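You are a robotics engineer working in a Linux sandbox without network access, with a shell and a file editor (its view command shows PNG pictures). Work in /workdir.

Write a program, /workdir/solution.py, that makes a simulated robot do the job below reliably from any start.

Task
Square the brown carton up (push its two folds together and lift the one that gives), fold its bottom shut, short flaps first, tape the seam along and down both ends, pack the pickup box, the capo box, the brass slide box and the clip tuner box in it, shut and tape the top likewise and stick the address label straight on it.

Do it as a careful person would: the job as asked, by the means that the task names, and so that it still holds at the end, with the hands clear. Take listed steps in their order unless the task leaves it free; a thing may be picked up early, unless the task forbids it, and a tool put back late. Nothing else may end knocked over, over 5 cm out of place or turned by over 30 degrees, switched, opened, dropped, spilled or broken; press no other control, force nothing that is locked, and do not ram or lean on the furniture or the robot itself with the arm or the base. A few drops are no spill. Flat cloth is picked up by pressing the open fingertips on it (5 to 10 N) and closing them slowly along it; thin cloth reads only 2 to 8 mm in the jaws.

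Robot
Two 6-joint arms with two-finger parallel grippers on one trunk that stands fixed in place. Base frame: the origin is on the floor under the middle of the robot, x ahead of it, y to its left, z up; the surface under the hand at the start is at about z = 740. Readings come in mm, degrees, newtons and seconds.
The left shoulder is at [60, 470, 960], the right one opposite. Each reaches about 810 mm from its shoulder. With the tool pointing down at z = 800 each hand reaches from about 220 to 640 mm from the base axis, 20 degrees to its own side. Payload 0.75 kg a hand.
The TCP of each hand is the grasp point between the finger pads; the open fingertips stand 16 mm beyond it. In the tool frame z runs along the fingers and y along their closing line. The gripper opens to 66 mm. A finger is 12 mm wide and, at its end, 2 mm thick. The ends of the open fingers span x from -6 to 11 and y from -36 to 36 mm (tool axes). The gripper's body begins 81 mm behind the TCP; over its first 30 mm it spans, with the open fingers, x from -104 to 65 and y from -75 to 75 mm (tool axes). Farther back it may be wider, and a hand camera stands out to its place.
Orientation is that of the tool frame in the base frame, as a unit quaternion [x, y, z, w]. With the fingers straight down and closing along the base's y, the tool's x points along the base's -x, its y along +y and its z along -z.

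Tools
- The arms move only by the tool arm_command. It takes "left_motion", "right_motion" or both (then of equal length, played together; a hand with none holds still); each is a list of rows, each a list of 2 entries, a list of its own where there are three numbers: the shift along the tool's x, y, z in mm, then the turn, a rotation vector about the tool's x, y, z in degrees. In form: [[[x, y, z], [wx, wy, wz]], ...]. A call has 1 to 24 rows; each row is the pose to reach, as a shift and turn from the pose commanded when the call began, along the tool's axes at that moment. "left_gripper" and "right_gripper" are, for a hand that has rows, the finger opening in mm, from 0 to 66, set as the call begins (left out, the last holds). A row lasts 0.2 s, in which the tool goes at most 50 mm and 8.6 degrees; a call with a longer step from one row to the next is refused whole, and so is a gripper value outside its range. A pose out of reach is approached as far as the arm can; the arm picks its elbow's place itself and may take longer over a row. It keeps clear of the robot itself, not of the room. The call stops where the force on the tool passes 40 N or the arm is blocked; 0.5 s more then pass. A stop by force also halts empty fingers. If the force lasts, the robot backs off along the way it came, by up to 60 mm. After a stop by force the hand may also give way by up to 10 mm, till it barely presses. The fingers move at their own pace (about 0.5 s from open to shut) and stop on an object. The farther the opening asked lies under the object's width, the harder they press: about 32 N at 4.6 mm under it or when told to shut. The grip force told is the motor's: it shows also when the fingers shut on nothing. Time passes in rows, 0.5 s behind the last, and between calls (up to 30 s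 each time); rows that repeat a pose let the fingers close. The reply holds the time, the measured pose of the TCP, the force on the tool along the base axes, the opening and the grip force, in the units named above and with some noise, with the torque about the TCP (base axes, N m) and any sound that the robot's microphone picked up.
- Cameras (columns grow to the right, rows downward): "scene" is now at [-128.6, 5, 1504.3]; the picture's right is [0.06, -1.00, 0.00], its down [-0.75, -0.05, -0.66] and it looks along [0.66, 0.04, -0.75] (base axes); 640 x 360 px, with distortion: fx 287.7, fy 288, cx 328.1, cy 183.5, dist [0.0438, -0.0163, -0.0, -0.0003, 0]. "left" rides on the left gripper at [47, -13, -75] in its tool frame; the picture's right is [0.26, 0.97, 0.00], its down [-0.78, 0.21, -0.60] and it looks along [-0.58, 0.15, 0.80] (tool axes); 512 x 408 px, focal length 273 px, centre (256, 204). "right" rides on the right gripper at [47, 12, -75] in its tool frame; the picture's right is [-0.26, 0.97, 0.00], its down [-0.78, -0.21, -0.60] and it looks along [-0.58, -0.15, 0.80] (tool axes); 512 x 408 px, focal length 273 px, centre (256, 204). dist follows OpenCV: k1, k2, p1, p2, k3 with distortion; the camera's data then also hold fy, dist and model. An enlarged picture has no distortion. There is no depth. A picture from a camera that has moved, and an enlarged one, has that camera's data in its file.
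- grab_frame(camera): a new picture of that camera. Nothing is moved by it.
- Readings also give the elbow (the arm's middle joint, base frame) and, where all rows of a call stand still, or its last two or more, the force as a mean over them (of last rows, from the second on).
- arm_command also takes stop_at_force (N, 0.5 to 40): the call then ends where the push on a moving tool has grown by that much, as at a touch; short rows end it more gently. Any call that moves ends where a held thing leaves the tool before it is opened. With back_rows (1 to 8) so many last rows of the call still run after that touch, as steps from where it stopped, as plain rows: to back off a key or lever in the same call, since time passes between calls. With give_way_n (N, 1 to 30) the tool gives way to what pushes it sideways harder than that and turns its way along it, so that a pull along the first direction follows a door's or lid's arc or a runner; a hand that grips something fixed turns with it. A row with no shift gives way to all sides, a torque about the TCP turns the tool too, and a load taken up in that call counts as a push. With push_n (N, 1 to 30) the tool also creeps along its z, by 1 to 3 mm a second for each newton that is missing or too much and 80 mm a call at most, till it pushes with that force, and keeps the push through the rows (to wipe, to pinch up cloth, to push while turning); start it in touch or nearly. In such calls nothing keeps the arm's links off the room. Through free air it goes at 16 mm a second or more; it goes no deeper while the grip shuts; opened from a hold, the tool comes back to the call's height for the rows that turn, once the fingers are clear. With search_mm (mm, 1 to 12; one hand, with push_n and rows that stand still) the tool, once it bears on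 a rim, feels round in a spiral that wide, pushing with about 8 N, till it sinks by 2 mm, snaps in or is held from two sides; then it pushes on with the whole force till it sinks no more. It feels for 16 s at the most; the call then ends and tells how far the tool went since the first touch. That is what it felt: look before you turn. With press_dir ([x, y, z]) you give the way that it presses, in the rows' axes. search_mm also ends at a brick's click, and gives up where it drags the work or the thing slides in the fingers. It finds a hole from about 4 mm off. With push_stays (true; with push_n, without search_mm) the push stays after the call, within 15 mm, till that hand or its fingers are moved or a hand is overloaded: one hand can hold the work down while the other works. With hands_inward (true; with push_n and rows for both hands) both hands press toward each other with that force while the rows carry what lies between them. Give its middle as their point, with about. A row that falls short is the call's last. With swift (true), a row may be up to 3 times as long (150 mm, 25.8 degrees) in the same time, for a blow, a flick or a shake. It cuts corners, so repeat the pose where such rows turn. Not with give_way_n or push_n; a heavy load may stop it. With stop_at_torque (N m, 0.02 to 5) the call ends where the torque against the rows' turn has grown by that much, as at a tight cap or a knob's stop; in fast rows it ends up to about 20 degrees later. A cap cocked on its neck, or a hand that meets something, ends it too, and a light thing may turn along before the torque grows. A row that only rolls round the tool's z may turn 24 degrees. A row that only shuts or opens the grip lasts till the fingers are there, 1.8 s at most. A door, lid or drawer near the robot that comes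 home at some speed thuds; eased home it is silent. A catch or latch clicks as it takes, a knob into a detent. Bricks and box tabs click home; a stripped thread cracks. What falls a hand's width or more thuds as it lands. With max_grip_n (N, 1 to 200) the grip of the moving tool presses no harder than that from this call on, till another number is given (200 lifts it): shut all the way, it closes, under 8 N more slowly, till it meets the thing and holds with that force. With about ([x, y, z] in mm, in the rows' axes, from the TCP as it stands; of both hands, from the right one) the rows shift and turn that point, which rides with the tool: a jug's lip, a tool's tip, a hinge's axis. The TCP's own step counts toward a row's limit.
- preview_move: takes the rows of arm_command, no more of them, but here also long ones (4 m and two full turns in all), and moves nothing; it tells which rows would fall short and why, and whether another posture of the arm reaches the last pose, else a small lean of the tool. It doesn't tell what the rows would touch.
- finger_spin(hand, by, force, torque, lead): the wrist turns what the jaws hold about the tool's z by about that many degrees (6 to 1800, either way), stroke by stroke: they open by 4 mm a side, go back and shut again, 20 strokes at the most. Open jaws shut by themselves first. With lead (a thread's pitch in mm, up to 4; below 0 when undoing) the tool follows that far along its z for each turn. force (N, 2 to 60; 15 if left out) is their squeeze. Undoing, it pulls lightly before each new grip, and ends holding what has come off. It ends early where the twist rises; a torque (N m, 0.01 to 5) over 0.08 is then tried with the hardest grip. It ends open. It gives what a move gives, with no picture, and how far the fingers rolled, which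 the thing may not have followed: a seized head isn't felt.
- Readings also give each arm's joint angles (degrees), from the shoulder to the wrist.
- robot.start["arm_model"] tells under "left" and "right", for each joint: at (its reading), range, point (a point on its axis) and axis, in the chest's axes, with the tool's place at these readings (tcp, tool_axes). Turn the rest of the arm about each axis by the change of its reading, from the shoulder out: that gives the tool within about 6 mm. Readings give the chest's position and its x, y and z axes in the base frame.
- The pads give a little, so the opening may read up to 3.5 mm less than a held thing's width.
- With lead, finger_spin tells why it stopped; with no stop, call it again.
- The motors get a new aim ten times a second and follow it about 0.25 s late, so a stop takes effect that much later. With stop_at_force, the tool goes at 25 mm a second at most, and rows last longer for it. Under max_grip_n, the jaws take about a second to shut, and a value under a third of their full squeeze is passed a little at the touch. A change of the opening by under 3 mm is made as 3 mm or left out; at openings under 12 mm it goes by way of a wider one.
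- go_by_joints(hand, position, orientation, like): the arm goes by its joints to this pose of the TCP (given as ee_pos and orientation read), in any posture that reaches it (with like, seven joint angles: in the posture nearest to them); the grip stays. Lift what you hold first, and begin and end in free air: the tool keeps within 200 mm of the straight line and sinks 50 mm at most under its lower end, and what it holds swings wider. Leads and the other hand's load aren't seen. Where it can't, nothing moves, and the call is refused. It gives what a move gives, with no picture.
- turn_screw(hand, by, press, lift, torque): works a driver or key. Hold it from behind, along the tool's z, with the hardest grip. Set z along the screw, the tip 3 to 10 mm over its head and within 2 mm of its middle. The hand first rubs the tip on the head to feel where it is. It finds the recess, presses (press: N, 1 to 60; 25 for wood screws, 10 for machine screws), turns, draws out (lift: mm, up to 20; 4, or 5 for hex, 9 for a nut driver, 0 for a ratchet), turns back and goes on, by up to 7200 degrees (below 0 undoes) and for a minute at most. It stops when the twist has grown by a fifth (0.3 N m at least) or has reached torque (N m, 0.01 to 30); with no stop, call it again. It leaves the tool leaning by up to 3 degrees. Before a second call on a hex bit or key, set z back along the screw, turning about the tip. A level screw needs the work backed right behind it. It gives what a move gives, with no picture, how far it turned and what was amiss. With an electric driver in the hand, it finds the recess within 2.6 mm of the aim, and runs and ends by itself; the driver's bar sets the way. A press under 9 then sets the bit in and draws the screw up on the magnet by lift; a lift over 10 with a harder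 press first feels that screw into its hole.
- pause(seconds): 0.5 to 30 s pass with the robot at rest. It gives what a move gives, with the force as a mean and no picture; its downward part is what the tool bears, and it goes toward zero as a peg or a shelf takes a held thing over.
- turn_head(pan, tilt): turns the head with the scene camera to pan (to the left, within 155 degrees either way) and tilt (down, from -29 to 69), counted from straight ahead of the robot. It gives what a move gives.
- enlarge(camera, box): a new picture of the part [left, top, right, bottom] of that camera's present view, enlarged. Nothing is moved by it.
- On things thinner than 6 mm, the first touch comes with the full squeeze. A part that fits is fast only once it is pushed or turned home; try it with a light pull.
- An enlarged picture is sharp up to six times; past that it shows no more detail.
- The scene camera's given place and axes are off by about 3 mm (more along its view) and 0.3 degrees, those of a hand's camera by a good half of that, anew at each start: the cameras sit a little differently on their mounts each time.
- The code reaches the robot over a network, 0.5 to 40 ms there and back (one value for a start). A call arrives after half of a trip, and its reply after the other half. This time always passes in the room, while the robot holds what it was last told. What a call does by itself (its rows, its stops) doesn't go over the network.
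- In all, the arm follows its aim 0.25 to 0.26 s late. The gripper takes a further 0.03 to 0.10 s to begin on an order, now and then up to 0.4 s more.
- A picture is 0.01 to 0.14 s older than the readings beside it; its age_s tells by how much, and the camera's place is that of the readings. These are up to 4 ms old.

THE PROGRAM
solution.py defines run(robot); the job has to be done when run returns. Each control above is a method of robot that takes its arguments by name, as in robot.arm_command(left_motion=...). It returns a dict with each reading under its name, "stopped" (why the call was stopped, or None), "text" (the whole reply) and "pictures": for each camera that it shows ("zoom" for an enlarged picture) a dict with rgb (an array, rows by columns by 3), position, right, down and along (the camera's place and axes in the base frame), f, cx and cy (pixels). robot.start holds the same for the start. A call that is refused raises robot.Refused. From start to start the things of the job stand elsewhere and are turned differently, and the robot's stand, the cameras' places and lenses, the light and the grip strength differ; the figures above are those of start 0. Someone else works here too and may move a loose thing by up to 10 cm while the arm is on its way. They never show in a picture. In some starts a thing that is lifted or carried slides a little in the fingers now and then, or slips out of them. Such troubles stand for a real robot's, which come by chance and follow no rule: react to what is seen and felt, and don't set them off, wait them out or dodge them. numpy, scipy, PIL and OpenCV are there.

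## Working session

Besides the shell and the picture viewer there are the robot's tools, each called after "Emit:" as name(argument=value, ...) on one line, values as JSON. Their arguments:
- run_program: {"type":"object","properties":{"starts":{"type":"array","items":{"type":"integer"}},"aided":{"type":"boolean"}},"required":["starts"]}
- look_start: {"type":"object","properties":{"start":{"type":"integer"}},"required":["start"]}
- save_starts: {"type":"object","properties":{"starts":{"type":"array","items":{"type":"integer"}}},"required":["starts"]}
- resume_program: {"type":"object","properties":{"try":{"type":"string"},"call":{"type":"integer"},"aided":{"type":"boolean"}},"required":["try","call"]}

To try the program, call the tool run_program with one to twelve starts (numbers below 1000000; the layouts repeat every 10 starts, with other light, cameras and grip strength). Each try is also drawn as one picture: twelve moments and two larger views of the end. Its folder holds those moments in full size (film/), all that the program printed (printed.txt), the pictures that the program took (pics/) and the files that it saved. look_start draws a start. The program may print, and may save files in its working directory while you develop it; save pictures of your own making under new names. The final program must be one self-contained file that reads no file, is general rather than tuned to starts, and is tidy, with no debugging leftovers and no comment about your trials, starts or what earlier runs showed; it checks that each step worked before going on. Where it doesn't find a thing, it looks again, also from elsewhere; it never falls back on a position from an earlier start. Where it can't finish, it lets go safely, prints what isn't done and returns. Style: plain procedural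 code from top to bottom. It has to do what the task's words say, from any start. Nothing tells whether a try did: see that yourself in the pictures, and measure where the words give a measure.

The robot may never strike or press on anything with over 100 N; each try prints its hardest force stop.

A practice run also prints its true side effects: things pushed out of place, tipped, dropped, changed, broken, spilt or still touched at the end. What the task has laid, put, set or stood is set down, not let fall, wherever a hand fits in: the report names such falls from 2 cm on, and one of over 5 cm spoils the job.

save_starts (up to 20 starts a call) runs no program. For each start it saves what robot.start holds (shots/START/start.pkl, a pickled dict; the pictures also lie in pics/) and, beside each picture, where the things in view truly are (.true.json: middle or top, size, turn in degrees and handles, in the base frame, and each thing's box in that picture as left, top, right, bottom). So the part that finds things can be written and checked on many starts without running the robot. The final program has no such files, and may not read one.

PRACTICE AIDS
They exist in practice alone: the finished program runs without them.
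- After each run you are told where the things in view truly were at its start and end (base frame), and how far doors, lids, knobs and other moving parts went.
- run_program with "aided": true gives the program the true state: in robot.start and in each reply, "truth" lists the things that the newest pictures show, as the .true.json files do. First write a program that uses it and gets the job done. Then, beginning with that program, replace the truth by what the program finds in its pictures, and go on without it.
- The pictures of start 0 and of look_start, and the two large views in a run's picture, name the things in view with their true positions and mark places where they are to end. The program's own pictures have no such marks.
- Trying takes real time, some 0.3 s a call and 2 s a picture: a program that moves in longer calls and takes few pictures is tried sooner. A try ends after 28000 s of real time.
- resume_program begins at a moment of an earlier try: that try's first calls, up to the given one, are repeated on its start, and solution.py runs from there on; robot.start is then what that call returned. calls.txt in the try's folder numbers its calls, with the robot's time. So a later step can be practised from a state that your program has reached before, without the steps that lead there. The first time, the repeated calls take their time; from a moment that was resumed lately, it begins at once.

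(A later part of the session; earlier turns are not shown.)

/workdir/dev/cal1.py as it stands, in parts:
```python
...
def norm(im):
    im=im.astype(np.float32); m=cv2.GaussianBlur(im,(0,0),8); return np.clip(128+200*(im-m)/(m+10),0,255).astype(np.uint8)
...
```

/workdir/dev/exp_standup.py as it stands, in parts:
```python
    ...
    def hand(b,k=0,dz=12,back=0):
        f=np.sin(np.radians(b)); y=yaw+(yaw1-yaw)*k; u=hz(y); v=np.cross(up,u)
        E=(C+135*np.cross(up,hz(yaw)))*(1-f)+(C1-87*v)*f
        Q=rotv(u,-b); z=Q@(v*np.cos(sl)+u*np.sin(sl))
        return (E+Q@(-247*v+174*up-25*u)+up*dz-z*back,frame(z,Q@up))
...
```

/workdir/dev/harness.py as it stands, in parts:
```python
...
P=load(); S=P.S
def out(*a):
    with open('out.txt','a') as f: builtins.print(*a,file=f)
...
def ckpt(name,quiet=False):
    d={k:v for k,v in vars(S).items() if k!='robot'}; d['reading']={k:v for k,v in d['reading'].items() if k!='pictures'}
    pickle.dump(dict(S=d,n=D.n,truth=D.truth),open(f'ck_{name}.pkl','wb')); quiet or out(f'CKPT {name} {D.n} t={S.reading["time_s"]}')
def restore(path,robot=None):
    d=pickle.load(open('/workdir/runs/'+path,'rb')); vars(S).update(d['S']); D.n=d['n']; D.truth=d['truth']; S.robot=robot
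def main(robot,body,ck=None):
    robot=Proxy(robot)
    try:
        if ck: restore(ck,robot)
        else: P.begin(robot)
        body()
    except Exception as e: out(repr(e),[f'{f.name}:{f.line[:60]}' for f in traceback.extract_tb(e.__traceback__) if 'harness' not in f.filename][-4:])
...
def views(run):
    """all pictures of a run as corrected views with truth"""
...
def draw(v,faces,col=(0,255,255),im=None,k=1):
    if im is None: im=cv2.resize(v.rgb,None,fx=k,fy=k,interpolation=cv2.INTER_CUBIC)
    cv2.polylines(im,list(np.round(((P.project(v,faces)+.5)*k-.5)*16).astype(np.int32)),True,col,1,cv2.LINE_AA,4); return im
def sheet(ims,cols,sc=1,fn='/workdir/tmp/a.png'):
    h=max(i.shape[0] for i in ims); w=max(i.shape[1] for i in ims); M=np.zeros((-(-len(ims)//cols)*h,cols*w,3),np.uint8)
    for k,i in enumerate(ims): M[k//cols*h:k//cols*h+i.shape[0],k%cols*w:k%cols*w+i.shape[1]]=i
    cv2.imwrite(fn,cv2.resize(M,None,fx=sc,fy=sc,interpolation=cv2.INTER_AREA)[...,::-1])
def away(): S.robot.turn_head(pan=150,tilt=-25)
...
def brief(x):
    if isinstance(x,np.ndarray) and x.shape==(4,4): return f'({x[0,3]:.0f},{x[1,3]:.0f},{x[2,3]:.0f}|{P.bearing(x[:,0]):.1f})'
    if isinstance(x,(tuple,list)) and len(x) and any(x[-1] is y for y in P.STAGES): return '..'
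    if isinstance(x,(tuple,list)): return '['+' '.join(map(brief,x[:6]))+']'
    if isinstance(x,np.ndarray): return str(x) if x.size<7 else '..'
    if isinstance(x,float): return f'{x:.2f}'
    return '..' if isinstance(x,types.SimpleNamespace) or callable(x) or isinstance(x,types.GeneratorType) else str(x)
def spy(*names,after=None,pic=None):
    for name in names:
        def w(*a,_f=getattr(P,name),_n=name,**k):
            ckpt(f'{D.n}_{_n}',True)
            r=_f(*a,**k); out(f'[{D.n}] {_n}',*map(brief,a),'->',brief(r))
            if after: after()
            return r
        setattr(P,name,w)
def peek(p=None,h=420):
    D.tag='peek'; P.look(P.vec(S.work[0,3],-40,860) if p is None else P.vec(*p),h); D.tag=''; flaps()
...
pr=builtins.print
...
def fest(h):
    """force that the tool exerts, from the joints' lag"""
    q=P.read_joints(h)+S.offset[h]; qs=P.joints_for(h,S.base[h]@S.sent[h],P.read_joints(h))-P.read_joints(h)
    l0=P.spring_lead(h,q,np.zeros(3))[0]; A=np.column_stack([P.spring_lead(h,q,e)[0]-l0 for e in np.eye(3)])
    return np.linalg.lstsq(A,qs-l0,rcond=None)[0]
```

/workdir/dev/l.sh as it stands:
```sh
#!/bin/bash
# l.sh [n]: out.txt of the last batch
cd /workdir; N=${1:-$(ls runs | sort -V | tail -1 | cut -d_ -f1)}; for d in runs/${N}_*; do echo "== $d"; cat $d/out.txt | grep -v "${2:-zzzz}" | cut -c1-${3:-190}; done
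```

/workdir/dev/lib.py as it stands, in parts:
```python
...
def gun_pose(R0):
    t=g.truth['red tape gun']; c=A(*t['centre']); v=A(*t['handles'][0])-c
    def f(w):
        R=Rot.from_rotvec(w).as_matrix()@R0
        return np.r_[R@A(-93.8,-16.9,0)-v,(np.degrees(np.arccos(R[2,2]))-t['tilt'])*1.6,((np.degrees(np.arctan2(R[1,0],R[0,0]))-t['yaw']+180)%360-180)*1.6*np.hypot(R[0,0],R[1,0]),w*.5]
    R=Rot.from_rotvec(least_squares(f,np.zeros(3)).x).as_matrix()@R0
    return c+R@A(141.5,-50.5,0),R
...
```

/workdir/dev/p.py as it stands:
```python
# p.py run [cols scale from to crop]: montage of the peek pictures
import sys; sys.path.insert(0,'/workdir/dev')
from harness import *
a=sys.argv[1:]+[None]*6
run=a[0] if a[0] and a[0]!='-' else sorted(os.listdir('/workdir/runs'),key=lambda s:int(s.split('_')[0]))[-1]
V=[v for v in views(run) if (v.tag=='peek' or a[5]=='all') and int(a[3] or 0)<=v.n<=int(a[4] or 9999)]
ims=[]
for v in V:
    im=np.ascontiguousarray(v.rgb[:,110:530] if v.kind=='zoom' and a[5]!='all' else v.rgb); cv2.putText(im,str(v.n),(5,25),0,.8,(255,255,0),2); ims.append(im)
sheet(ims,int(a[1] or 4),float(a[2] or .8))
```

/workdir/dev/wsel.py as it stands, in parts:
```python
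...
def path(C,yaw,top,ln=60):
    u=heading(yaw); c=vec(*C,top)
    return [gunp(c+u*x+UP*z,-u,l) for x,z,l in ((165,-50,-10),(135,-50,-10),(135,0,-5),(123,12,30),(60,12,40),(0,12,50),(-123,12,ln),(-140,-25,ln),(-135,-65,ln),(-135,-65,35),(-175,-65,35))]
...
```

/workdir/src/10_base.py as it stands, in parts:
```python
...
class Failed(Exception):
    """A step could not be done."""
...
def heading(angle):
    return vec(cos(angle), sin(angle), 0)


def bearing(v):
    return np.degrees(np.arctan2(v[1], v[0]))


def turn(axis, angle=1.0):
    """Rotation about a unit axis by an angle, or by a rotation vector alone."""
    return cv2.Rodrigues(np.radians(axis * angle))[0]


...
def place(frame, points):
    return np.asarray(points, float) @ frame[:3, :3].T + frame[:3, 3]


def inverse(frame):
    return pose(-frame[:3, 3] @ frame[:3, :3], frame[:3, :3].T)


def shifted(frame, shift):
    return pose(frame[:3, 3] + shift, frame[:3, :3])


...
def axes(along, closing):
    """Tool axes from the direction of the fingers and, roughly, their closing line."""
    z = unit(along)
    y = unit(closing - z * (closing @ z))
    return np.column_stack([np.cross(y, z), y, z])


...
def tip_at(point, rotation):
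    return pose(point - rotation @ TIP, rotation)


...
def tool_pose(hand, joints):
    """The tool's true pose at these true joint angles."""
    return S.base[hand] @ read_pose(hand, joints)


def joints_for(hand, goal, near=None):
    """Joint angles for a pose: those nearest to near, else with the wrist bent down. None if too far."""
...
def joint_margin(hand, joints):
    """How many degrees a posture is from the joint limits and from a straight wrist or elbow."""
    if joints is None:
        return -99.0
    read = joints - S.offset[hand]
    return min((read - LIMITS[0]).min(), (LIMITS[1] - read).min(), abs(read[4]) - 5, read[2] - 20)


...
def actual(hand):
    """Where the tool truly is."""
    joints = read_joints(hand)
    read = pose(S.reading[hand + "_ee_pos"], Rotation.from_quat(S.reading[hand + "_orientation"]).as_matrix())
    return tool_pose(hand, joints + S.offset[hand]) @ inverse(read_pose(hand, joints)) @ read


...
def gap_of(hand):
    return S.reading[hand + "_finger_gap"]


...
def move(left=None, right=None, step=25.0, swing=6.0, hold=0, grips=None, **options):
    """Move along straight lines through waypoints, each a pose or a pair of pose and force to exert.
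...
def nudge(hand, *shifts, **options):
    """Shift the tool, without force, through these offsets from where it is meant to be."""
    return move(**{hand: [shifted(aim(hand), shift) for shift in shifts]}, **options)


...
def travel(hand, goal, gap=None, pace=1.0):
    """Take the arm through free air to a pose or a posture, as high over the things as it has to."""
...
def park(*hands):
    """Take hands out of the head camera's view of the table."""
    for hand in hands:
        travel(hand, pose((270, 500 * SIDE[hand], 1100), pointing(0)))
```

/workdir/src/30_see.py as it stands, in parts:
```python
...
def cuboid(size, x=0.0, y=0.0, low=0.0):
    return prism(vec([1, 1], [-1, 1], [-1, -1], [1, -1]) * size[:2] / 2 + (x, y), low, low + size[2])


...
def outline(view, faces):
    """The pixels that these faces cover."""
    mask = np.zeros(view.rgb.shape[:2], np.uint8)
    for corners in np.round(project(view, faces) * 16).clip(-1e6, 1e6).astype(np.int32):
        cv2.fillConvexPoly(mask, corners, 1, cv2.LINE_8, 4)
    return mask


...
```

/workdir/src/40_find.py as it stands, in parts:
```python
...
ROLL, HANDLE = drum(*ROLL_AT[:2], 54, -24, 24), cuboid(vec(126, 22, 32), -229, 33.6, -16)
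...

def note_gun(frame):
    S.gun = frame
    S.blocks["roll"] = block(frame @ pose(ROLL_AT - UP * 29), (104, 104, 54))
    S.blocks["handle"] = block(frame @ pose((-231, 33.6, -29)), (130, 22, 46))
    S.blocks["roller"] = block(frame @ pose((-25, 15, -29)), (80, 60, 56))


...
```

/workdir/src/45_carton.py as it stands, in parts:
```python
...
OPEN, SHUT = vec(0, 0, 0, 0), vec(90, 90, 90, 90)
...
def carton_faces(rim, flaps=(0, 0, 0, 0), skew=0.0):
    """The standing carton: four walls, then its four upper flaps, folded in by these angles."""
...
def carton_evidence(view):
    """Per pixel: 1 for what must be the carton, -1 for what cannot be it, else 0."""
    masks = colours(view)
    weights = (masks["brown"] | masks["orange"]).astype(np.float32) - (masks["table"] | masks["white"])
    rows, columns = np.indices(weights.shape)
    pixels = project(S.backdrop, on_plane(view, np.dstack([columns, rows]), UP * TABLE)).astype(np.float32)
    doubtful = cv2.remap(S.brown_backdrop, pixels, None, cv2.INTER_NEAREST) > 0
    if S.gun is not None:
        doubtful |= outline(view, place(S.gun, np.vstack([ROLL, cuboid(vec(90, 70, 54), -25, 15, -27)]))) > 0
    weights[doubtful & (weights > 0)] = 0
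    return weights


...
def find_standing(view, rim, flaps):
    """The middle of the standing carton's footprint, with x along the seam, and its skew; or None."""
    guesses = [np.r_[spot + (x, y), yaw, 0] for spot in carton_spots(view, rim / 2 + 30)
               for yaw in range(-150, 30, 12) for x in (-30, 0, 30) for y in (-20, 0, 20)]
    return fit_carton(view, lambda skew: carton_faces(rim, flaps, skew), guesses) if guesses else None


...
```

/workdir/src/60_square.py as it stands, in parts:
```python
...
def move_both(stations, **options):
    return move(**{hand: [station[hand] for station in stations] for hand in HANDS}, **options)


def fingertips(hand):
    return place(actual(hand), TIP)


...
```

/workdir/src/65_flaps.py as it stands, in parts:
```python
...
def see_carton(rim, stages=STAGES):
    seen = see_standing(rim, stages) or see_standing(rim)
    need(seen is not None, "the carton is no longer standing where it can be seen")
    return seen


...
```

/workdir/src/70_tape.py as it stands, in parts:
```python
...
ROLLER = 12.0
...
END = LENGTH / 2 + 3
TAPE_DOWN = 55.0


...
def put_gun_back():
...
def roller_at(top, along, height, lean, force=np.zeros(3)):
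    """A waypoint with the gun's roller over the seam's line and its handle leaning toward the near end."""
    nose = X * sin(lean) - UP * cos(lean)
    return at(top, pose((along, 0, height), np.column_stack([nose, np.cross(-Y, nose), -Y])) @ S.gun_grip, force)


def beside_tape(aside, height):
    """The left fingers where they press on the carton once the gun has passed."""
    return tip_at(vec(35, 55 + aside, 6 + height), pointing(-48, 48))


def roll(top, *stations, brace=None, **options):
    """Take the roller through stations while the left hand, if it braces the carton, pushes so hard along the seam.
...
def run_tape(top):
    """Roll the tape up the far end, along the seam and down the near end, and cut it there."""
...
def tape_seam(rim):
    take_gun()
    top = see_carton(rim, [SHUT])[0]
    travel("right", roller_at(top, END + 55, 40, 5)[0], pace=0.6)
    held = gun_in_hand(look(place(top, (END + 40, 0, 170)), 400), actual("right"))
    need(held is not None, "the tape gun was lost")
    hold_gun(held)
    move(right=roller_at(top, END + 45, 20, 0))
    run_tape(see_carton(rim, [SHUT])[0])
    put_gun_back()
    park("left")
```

View /workdir/tmp/a.png

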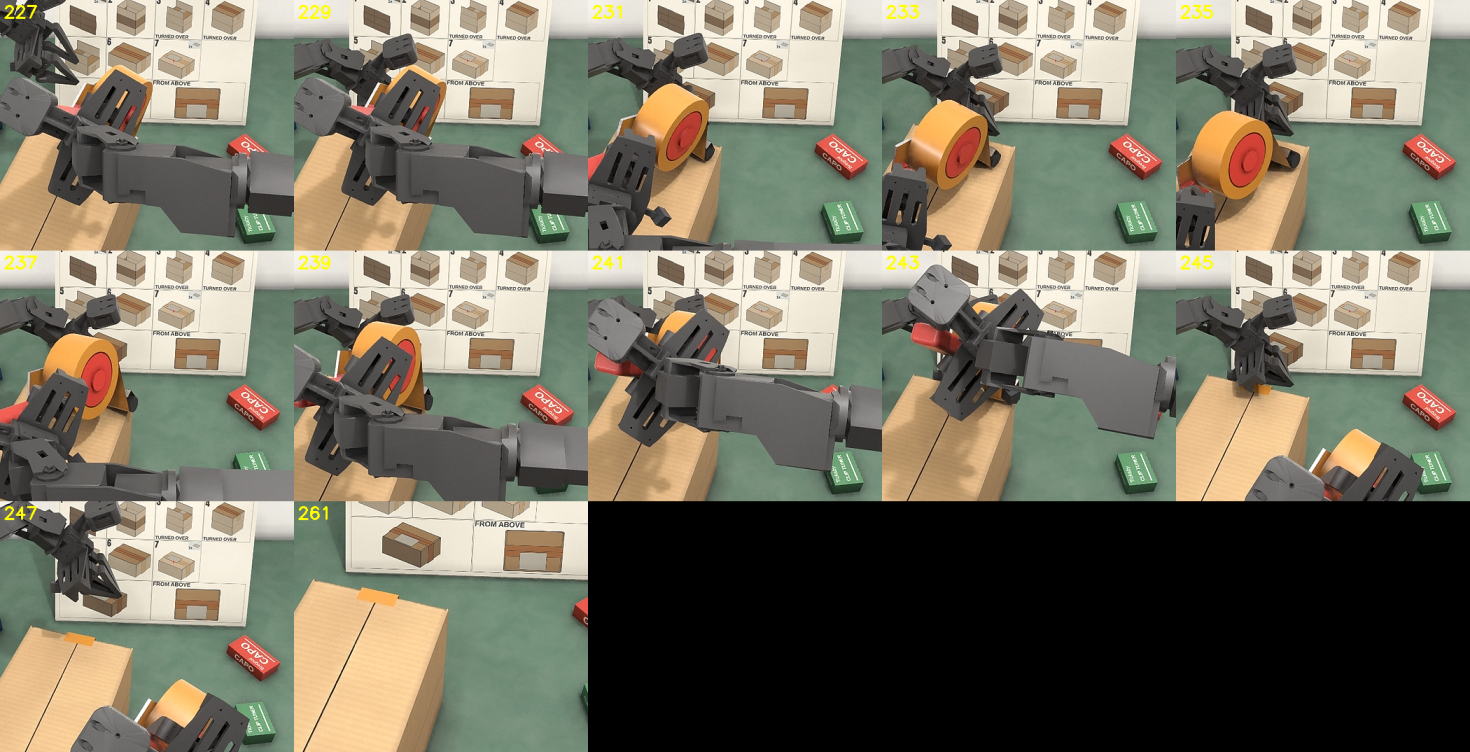

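```bash
cd /workdir && dev/l.sh | sed 's/T .*|/T/' | head -n 16; diff <(sed -n '/def roll(/,/def tape_seam/p' src/70_tape.py) /dev/null | head -40
```

```text
== runs/089_start100
[213] see_standing 187 .. -> ..
   T [368.0, -128.0, 876.0] -40.0 90
CKPT tape 213 t=498.1
      roller [137.1   2.5 -52.6] axle [  0.1 -57.   -0.3] lean -15 gap 21.8 F [-0.4 -1.1  1.3] L [-58.8  -1.5   8.2] [ -0.4  -0.2 -16.8]
   T [368.0, -128.0, 876.0] -40.0 90
      roller [106.3   6.3 -49. ] axle [  0.3 -57.   -0. ] lean -18 gap 23.4 F [-6.  -0.7  0. ] L [-56.2   5.4   8.3] [  4.1  -0.3 -18.9]
   T [360.0, -121.0, 876.0] -39.0 90
  [218] heard : rip
      roller [110.1   9.   19.9] axle [ -0.1 -57.   -0.6] lean 15 gap 21.8 F [-1.4 -3.1  2.7] L [-56.3   5.1   8.2] [  4.   -1.3 -18.7]
   T [360.0, -121.0, 876.0] -39.0 90
  [221] heard : rip
      roller [105.2 -10.8  -8.4] axle [ -2.8 -56.8   3.4] lean 23 gap 23.0 F [-7.7 -3.2  2.8] L [-58.2   1.3   8.4] [  1.5  -1.3 -19.5]
   T [360.0, -121.0, 876.0] -39.0 90
      roller [ 64.9  -4.7 -11.8] axle [ -0.8 -56.9   2.9] lean 21 gap 21.8 F [-0.7 -1.3  0.2] L [ 35.5 168.   40.3] [ 0.4  0.3 -1.1]
   T [306.0, -78.0, 876.0] -41.0 90
1,37d0
< def roll(top, *stations, brace=None, **options):
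<     """Take the roller through stations while the left hand, if it braces the carton, pushes so hard along the seam.
< 
<     Returns the carton's frame, which has gone along with the left hand.
<     """
<     before = fingertips("left")
<     holding = None if brace is None else (aim("left"), top[:3, 0] * brace - UP * 14)
<     move(left=holding, right=[roller_at(top, *station) for station in stations], **{"step": 6, "swing": 3, **options})
<     return top if brace is None else shifted(top, (fingertips("left") - before) * (1, 1, 0))
< 
< 
< def run_tape(top):
<     """Roll the tape up the far end, along the seam and down the near end, and cut it there."""
<     wall, over = END + ROLLER, ROLLER + 1.5
<     roll(top, (wall + 25, -TAPE_DOWN, -15), (wall + 4, -TAPE_DOWN, -15), step=12)
<     top = roll(top, (wall, -TAPE_DOWN, -15, -X * 8), brace=4, hold=2)
<     top = roll(top, (wall, 0, -10, -X * 8), (wall - 4, over + 2, 0, -X * 4), (END - 16, over + 4, 15), brace=3, hold=1)
<     top = roll(top, (END - 16, over, 20, -UP * 12), (70, over, 22, -UP * 12), brace=0, hold=1)
<     lifted = shifted(aim("left"), UP * 35 - top[:3, 0] * 20)
<     move(left=[lifted, shifted(lifted, top[:3, 1] * 130), top @ beside_tape(110, 35)], step=20)
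<     roll(top, (20, over, 35, -UP * 12), (-50, over, 45, -UP * 12), step=8, hold=1)
<     move(left=[top @ beside_tape(0, 25), top @ beside_tape(0, 6), at(top, beside_tape(0, 0), -UP * 14)], step=10,
<          grips={"left": 0}, hold=1)
<     top = roll(top, (-END, over, 50, -UP * 12), (-wall, 0, 58, -UP * 2), (-wall - 2, -12, 62), brace=0, hold=1)
<     top = roll(top, (-wall, -14, 62, X * 8), brace=-4, hold=1)
<     top = roll(top, (-wall, -TAPE_DOWN, 62, X * 8), brace=-4, step=4, hold=1)
<     S.heard = ""
<     for lean in (45, 35, 27, 20):
<         if "snap" not in S.heard:
<             roll(top, (-wall, -TAPE_DOWN, lean, X * 5), hold=1)
<     clear = roller_at(top, -wall - 35, -TAPE_DOWN, 35)[0]
<     move(right=[clear, shifted(clear, top[:3, :3] @ vec(20, -170, 40))], step=15)
<     nudge("left", UP * 70)
<     S.busy.discard("left")
< 
< 
< def tape_seam(rim):
```

```bash
cd /workdir && python3 - <<'E'
f='/workdir/src/45_carton.py'; s=open(f).read()
s=s.replace('''    if S.gun is not None:
        doubtful |= outline(view, place(S.gun, np.vstack([ROLL, cuboid(vec(90, 70, 54), -25, 15, -27)]))) > 0
''','''    doubtful |= outline(view, place(gun_pose(), np.vstack([ROLL, cuboid(vec(90, 90, 54), -25, 25, -27)]))) > 0
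''')
open(f,'w').write(s)
f='/workdir/src/40_find.py'; s=open(f).read()
s=s.replace('''def note_gun(frame):''','''def gun_pose():
    """Where the tape gun is, on the table or in the right hand."""
    return actual("right") @ inverse(S.gun_grip) if S.gun is None else S.gun


def note_gun(frame):''')
open(f,'w').write(s)
E
cat > tmp/t8.py <<'E'
import sys; sys.path.insert(0,'/workdir/dev')
from harness import *
from prog import *
import time
restore('086_start100/ck_tape.pkl')
ims=[]
for run in ('087','088','089'):
  for v in views(run+'_start100'):
    if v.tag=='peek' and v.n in (215,220):
        P.gun_pose=lambda: tool_pose('right',v.joints['right'])@inverse(S.gun_grip)
        t=time.time(); f=find_standing(v,187,SHUT); c=v.truth['brown carton']; tr=vec(*c['centre'])+heading(c['yaw']+90)*86
        pr(run,v.n,brief(f),tr,c['yaw'],round(time.time()-t,1))
        if f: ims.append(draw(v,place(f[0],carton_faces(187,SHUT,f[1])))[:,100:540])
sheet(ims,3,.8)
E
python3 tmp/t8.py
```

```text
087 215 [(423,-63,740|-39.0) 0.68 1.00] [423.3 -62.1 876. ] -40.0 0.3
087 220 [(411,-54,740|-38.2) 0.96 1.00] [412.1 -52.2 876. ] -39.0 0.3
088 215 [(423,-63,740|-39.0) 0.36 1.00] [423.3 -62.1 876. ] -40.0 0.3
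088 220 [(422,-63,740|-39.1) 0.36 1.00] [423.3 -62.1 876. ] -40.0 0.3
089 215 [(423,-63,740|-39.0) 0.36 1.00] [423.3 -62.1 876. ] -40.0 0.3
089 220 [(414,-55,740|-38.6) 0.91 1.00] [414.1 -54.2 876. ] -39.0 0.3
```

```bash
cd /workdir && python3 - <<'E'
f='/workdir/src/70_tape.py'; s=open(f).read()
a=s.index('def roll('); b=s.index('def tape_seam')
s=s[:a]+'''def roll(top, *stations, brace=None, step=6):
    """Take the roller through stations; the left hand, if it braces the carton, pushes so hard along the seam."""
    holding = None if brace is None else (aim("left"), top[:3, 0] * brace - UP * 17)
    return move(left=holding, right=[roller_at(top, *station) for station in stations], step=step, swing=3, hold=1)


def roller_place(top):
    return place(inverse(top), gun_pose()[:3, 3])


def start_tape(rim):
    """Roll the tape's end up the far wall and onto the seam. The push may slide the carton, so it is looked at anew."""
    top = see_carton(rim, [SHUT])[0]
    roll(top, (WALL + 25, -TAPE_DOWN, -15), (WALL + 4, -TAPE_DOWN, -15), brace=0, step=12)
    roll(top, (WALL, -TAPE_DOWN, -15, -X * 7.5), brace=3)
    roll(top, (WALL, 0, -10, -X * 7.5), (WALL - 4, OVER + 2, 0, -X * 4), (END - 16, OVER + 4, 15), brace=3)
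    for inset in (16, 28, 40):
        top = see_carton(rim, [SHUT])[0]
        roll(top, (END - inset, OVER + 3, 18), (END - inset, OVER, 20, -UP * 12), brace=0)
        if roller_place(top)[2] > 3:
            roll(top, (70, OVER, 22, -UP * 12))
            return top
        roll(top, (WALL, OVER, 15), (END, OVER + 8, 15))
    raise Failed("the roller could not be brought onto the seam")


def end_tape(top):
    """Roll the tape along the seam and down the near wall, and cut it there."""
    lifted = shifted(aim("left"), UP * 35 - top[:3, 0] * 20)
    move(left=[lifted, shifted(lifted, top[:3, 1] * 130), top @ beside_tape(110, 35)], step=20)
    roll(top, (20, OVER, 35, -UP * 12), (-50, OVER, 45, -UP * 12), step=8)
    move(left=[top @ beside_tape(0, 25), top @ beside_tape(0, 6), at(top, beside_tape(0, 0), -UP * 17)], step=10,
         grips={"left": 0}, hold=1)
    roll(top, (-END, OVER, 50, -UP * 12), (-WALL, 0, 58, -UP * 2), (-WALL - 2, -12, 62))
    roll(top, (-WALL, -14, 62, X * 7.5), brace=-3)
    roll(top, (-WALL, -TAPE_DOWN, 62, X * 7.5), step=4)
    S.heard = ""
    for lean in (45, 35, 27, 20):
        if "snap" not in S.heard:
            roll(top, (-WALL, -TAPE_DOWN, lean, X * 5))
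    clear = roller_at(top, -WALL - 35, -TAPE_DOWN, 35)[0]
    move(right=[clear, shifted(clear, top[:3, :3] @ vec(20, -170, 40))], step=15)
    nudge("left", UP * 70)
    S.busy.discard("left")


'''+s[b:]
s=s.replace("    run_tape(see_carton(rim, [SHUT])[0])\n","    end_tape(start_tape(rim))\n")
s=s.replace("TAPE_DOWN = 55.0\n","WALL, OVER, TAPE_DOWN = END + ROLLER, ROLLER + 1.5, 55.0\n")
open(f,'w').write(s)
E
cat > solution.py <<'E'
import sys; sys.path.insert(0,'/workdir/dev')
from harness import *
from prog import *
def gun():
    G=inverse(S.top)@gun_pose(); out('      roller',G[:3,3],'lean',round(np.degrees(np.arctan2(G[0,0],-G[2,0]))),'gap',gap_of('right'),'F',fest('right')@S.top[:3,:3],'L',place(inverse(S.top),fingertips('left')),fest('left')@S.top[:3,:3])
def body():
    spy('see_standing'); S.top=see_carton(187,[SHUT])[0]; mv=P.move
    def m(*a,**k):
        r=mv(*a,**k); gun(); peek((400,-40,920),400); return r
    try: P.move=m; end_tape(start_tape(187)); P.move=mv; put_gun_back(); park('left'); ckpt('taped'); peek(h=330)
    finally: away()
def run(robot): main(robot,body,'086_start100/ck_tape.pkl')
E
```

```text
(no output)
```

Emit:
resume_program(try="086_start100", call=212, aided=true)

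```text
start 100: the program ran to its end; ended at 598 s after 48 calls; force stops 0; side effects: none; picture: runs/090_start100/film.png
truly, at the start (base frame, mm): brown carton middle [452.0, 88.0, 742.0], turned -81.0 degrees; pickup box middle [623.0, 274.0, 758.0], turned -42.0 degrees; brown carton inside top [408.0, 81.0, 828.0], turned -81.0 degrees; capo box middle [549.0, -303.0, 753.0], turned 36.0 degrees; brass slide box middle [365.0, 306.0, 757.0], turned -17.0 degrees; clip tuner box middle [388.0, -270.0, 755.0], turned 7.0 degrees; address label middle [459.0, 448.0, 815.0], turned -105.0 degrees; brown carton back bottom flap middle [385.0, -94.0, 752.0], turned to 0.0 degrees (shut 90.0, open 0.0); label feeder middle [484.0, 441.0, 777.0], turned -105.0 degrees; brown carton back wall middle [477.0, -80.0, 752.0], turned to 178.0 degrees (shut 90.0, open 0.0); brown carton front bottom flap middle [359.0, 74.0, 742.0], turned to 0.0 degrees (shut 90.0, open 0.0); brown carton left bottom flap middle [358.0, 109.0, 749.0], turned to 0.0 degrees (shut 90.0, open 0.0); brown carton left wall middle [447.0, 123.0, 749.0], turned to 2.0 degrees (shut 90.0, open 0.0); brown carton back top flap middle [570.0, -66.0, 752.0], turned to 0.0 degrees (shut 90.0, open 0.0); brown carton left top flap middle [536.0, 136.0, 749.0], turned to 0.0 degrees (shut 90.0, open 0.0); brown carton front top flap middle [545.0, 102.0, 742.0], turned to 0.0 degrees (shut 90.0, open 0.0)
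truly, at the end (base frame, mm): brown carton middle [371.0, -131.0, 876.0], turned -39.0 degrees; pickup box middle [623.0, 274.0, 758.0], turned -42.0 degrees; brown carton inside top [425.0, -64.0, 921.0], turned -39.0 degrees; capo box middle [549.0, -303.0, 753.0], turned 36.0 degrees; clip tuner box middle [388.0, -270.0, 755.0], turned 7.0 degrees; red tape gun middle [517.0, -443.0, 769.0], turned 5.0 degrees
truly, parts that move: brown carton back bottom flap turns from 90 (shut) to 0 (open) degrees: 0 at the start, 0 to 90.3 on the way, 90.3 at the end; brown carton back wall turns from 90 (shut) to 0 (open) degrees: 178 at the start, 90.3 to 178 on the way, 90.3 at the end; brown carton front bottom flap turns from 90 (shut) to 0 (open) degrees: 0 at the start, 0 to 90.3 on the way, 90.2 at the end; brown carton left bottom flap turns from 90 (shut) to 0 (open) degrees: 0 at the start, 0 to 90 on the way, 90 at the end; brown carton left wall turns from 90 (shut) to 0 (open) degrees: 2 at the start, 2 to 89.7 on the way, 89.7 at the end; brown carton back top flap turns from 90 (shut) to 0 (open) degrees: 0 at the start, 0 to 0 on the way, 0 at the end; brown carton left top flap turns from 90 (shut) to 0 (open) degrees: 0 at the start, 0 to 0 on the way, -0 at the end; brown carton front top flap turns from 90 (shut) to 0 (open) degrees: 0 at the start, -0.1 to 0.4 on the way, 0.4 at the end
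```

```bash
cd /workdir && dev/l.sh | sed 's/T .*|/T/' | tr '\n' '~' | sed 's/~   T/ T/g; s/      roller/ r/g' | tr '~' '\n'; python3 dev/p.py - 5 .7 230
```

```text
== runs/090_start100
[213] see_standing 187 .. -> ..
[214] see_standing 187 .. -> ..
 r [137.    2.2 -52.7] lean -15 gap 21.8 F [-0.5 -1.2  1.5] L [-59.4  -1.3   8.1] [  0.   -0.2 -21.4] T [368.0, -128.0, 876.0] -40.0 90
 r [117.6   5.3 -49. ] lean -17 gap 23.4 F [-7.2 -0.6 -0.4] L [-59.2  -1.3   8.2] [  8.9  -0.6 -21.7] T [368.0, -128.0, 876.0] -40.0 90
  [219] heard : rip, rip, rip
 r [107.1   1.5  18.7] lean 15 gap 21.8 F [-1.1 -2.   2.2] L [-59.1  -1.2   8.2] [  8.9  -0.6 -21.7] T [369.0, -128.0, 876.0] -40.0 90
[222] see_standing 187 .. -> ..
 r [106.4   4.5  14.6] lean 20 gap 21.8 F [ -0.1  -1.4 -14.1] L [-59.1  -1.    8. ] [  0.3  -0.4 -21.8] T [369.0, -128.0, 876.0] -40.0 90
  [225] heard : rip
 r [76.4 -1.7 14. ] lean 22 gap 21.8 F [ -1.6  -1.8 -10.4] L [-59.1  -1.1   8. ] [ -0.6  -0.1 -21.6] T [369.0, -128.0, 876.0] -40.0 90
 r [75.2 -2.1 14.1] lean 22 gap 21.8 F [ -1.2  -1.4 -10.7] L [ 35.4 165.1  40.4] [-1.8  0.5 -0.9] T [368.0, -127.0, 876.0] -40.0 90
  [229] heard : rip, rip, rip
  [230] heard : rip
 r [-51.5  -1.7   6.2] lean 44 gap 22.4 F [-0.8  0.2 -8.1] L [ 36.2 165.5  41. ] [-1.3  0.5 -1. ] T [368.0, -128.0, 876.0] -40.0 90
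 r [-52.2  -2.4   6. ] lean 43 gap 22.4 F [-0.6  1.  -8.3] L [36.1 55.1  8.8] [  2.4  -0.9 -19.9] T [368.0, -128.0, 876.0] -40.0 90
  [234] heard : rip, rip
 r [-134.8    2.7   -5.9] lean 63 gap 21.8 F [-0.6  0.8 -0.8] L [36.  54.9  8.8] [  3.1  -1.  -20.2] T [368.0, -128.0, 876.0] -40.0 90
  [237] heard : rip
 r [-118.7    3.2   -7.7] lean 64 gap 23.0 F [ 7.1  0.7 -1.1] L [32.5 51.2  8.4] [  0.8  -0.8 -20.6] T [371.0, -131.0, 876.0] -39.0 90
  [239] heard : rip
 r [-118.1    6.2  -48.4] lean 63 gap 23.0 F [ 6.4  3.4 -3.8] L [32.5 51.2  8.4] [  0.8  -0.8 -20.5] T [371.0, -131.0, 876.0] -39.0 90
  [241] heard : snap
 r [-115.9    2.3  -52.1] lean 46 gap 23.0 F [ 2.7  0.7 -3.2] L [32.4 51.   8.4] [  0.8  -0.8 -20.5] T [371.0, -131.0, 876.0] -39.0 90
 r [-149.2 -167.2  -15.5] lean 35 gap 22.1 F [-0.9 -3.2  0.7] L [32.3 50.7  8.4] [  0.9  -0.6 -20.3] T [371.0, -131.0, 876.0] -39.0 90
 r [-148.9 -167.9  -15.6] lean 35 gap 22.1 F [-0.9 -3.1  0.6] L [36.1 53.2 75.2] [-3.5  1.8  5.8] T [371.0, -131.0, 876.0] -39.0 90
CKPT taped 258 t=595.0 T [371.0, -131.0, 876.0] -39.0 90
```

View /workdir/tmp/a.png

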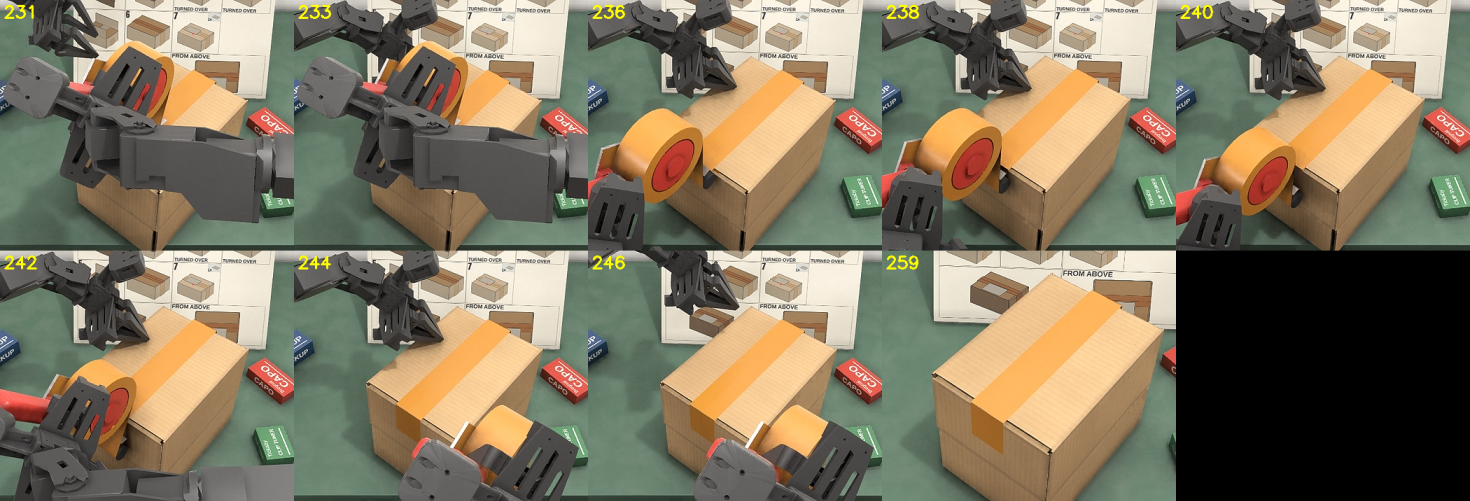

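```bash
cd /workdir
cat > src/75_flip.py <<'E'


# ---------------------------------------------------------------- turning the carton over

DIAGONAL = np.degrees(np.arctan2(WIDTH, LENGTH))
CORNER_SPAN, CORNER_HEIGHT = 240.0, 60.0


def at_corners(middle, azimuth, rolled, tilt, squeeze=0.0, out=0.0):
    """Both hands' open fingers astride opposite upright edges of the carton, which is rolled about the line between."""
    across = heading(azimuth)
    spin = turn(across, -rolled)
    side = spin @ heading(azimuth + 90)
    return {hand: (tip_at(middle - s * (across * (CORNER_SPAN / 2 + out) + side * 11),
                          axes(across * s * cos(tilt) - spin @ UP * sin(tilt), side * s)), across * s * squeeze)
            for hand, s in SIDE.items()}


def between_hands():
    return abs(np.linalg.norm(fingertips("left") - fingertips("right")) - CORNER_SPAN) < 12


def turn_over(top):
    """Squeeze the carton between two edges, roll it over in the air and set it down on its taped bottom."""
    start, azimuth = top[:3, 3] - UP * CORNER_HEIGHT, bearing(top[:, 0]) - DIAGONAL
    high, end = vec(440, -20, 1015), vec(S.work[0, 3], -20, TABLE + CORNER_HEIGHT - 2)
    lift = [at_corners(start * (1 - t) + high * t + UP * 40 * sin(180 * t), azimuth * (1 - t) - 88 * t, 0, 35 - 20 * t, 10)
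            for t in np.linspace(0, 1, 7)]
    over = [at_corners(high, -88, rolled, 15 * cos(rolled), 10) for rolled in range(0, 181, 15)]
    down = [at_corners(high * (1 - t) + end * t, -88 + 28 * t, 180, -15 - 30 * min(1.5 * t, 1), 10)
            for t in np.linspace(0, 1, 7)]
    ready = at_corners(start, azimuth, 0, 35, out=50)
    for hand in HANDS:
        travel(hand, ready[hand][0], 66)
    if np.linalg.norm(see_carton(BOTTOM_UP, [SHUT])[0][:3, 3] - top[:3, 3]) > 8:
        return
    move_both([at_corners(start, azimuth, 0, 35, out=6), lift[0]], step=6, hold=2)
    if not between_hands():
        return move_both([ready])
    for stations in (lift, over, down):
        for _ in range(3):
            if not move_both(stations, step=12, swing=5, hold=1):
                break
            stations = stations[np.argmin([np.abs(station["left"][0] - aim("left")).sum() for station in stations]):]
    move_both([at_corners(end + UP * z, -60, 180, -45, out=out) for z, out in ((0, 4), (5, 45), (90, 80))], step=10)
E
cat > tmp/t9.py <<'E'
import sys; sys.path.insert(0,'/workdir/dev')
from harness import *
from prog import *
restore('090_start100/ck_taped.pkl'); del S.blocks['carton']
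def go(x,y,yaw,hx,hz,haz,eaz):
    start,azimuth=vec(x,y,867),yaw-DIAGONAL; high,end=vec(hx,-20,hz),vec(410,-20,798)
    lift = [at_corners(start * (1 - t) + high * t + UP * 40 * sin(180 * t), azimuth * (1 - t) +haz * t, 0, 35 - 20 * t, 10) for t in np.linspace(0, 1, 7)]
    over = [at_corners(high, haz, rolled, 15 * cos(rolled), 10) for rolled in range(0, 181, 15)]
    down = [at_corners(high * (1 - t) + end * t, haz+(eaz-haz) * t, 180, -15 - 30 * min(1.5 * t, 1), 10) for t in np.linspace(0, 1, 7)]
    L=[at_corners(start, azimuth, 0, 35, out=50)]+lift+over+down+[at_corners(end + UP * z, eaz, 180, -45, out=out) for z, out in ((5, 45), (90, 80))]
    for h in HANDS:
        q=None; m=[]; Q=[]
        for st in L:
            q=joints_for(h,st[h][0],q); m.append(round(joint_margin(h,q))); Q.append(q)
        pr(h[0],*m, Q[0],Q[-1])
go(425,-64,-39,440,1015,-88,-60)
go(440,-80,-30,440,1015,-88,-70)
go(400,-60,-46,420,1015,-88,-50)
E
python3 tmp/t9.py
```

```text
l 26 22 26 32 38 43 49 54 54 52 50 48 47 47 48 50 52 53 52 53 51 51 46 35 25 16 10 11 15 6 [  38.    17.5  124.5  109.1   30.7 -135.1] [ 44.4  -1.2 138.3  95.7  10.8  72.8]
r 32 33 38 42 45 47 48 49 49 47 44 42 41 42 44 47 50 53 54 54 53 53 48 44 39 34 27 20 20 26 [   8.9   37.3   87.1   57.1   75.8 -122.4] [14.9 43.8 64.  43.2 87.6 66.8]
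l 17 12 17 24 31 39 47 54 54 52 50 48 47 47 48 50 52 53 52 53 51 51 48 40 31 24 19 17 20 21 [  46.8   17.3  124.9  135.6   21.6 -148.8] [ 33.    3.3 132.4  78.   25.6  75.1]
r 20 23 29 35 40 44 47 49 49 47 44 42 41 42 44 47 50 53 54 54 53 53 50 46 43 39 34 28 29 38 [   8.3   49.2   63.8   51.9   89.3 -118.1] [13.8 32.1 85.6 46.8 74.8 65.7]
l 32 28 32 36 41 45 49 54 54 55 52 51 50 50 51 52 55 53 51 52 54 54 43 30 18 7 4 -21 -19 -73 [  34.4   18.   123.5   97.7   37.  -131.4] [ 58.3  -2.1 139.6 250.2   6.4 -64.5]
r 42 42 46 49 52 53 53 52 52 50 47 44 42 43 45 48 53 55 57 57 56 56 49 43 36 29 20 10 7 6 [   9.5   27.6  105.6   63.5   66.4 -127.3] [ 16.7  63.5  26.   42.7 106.5  73.4]
```

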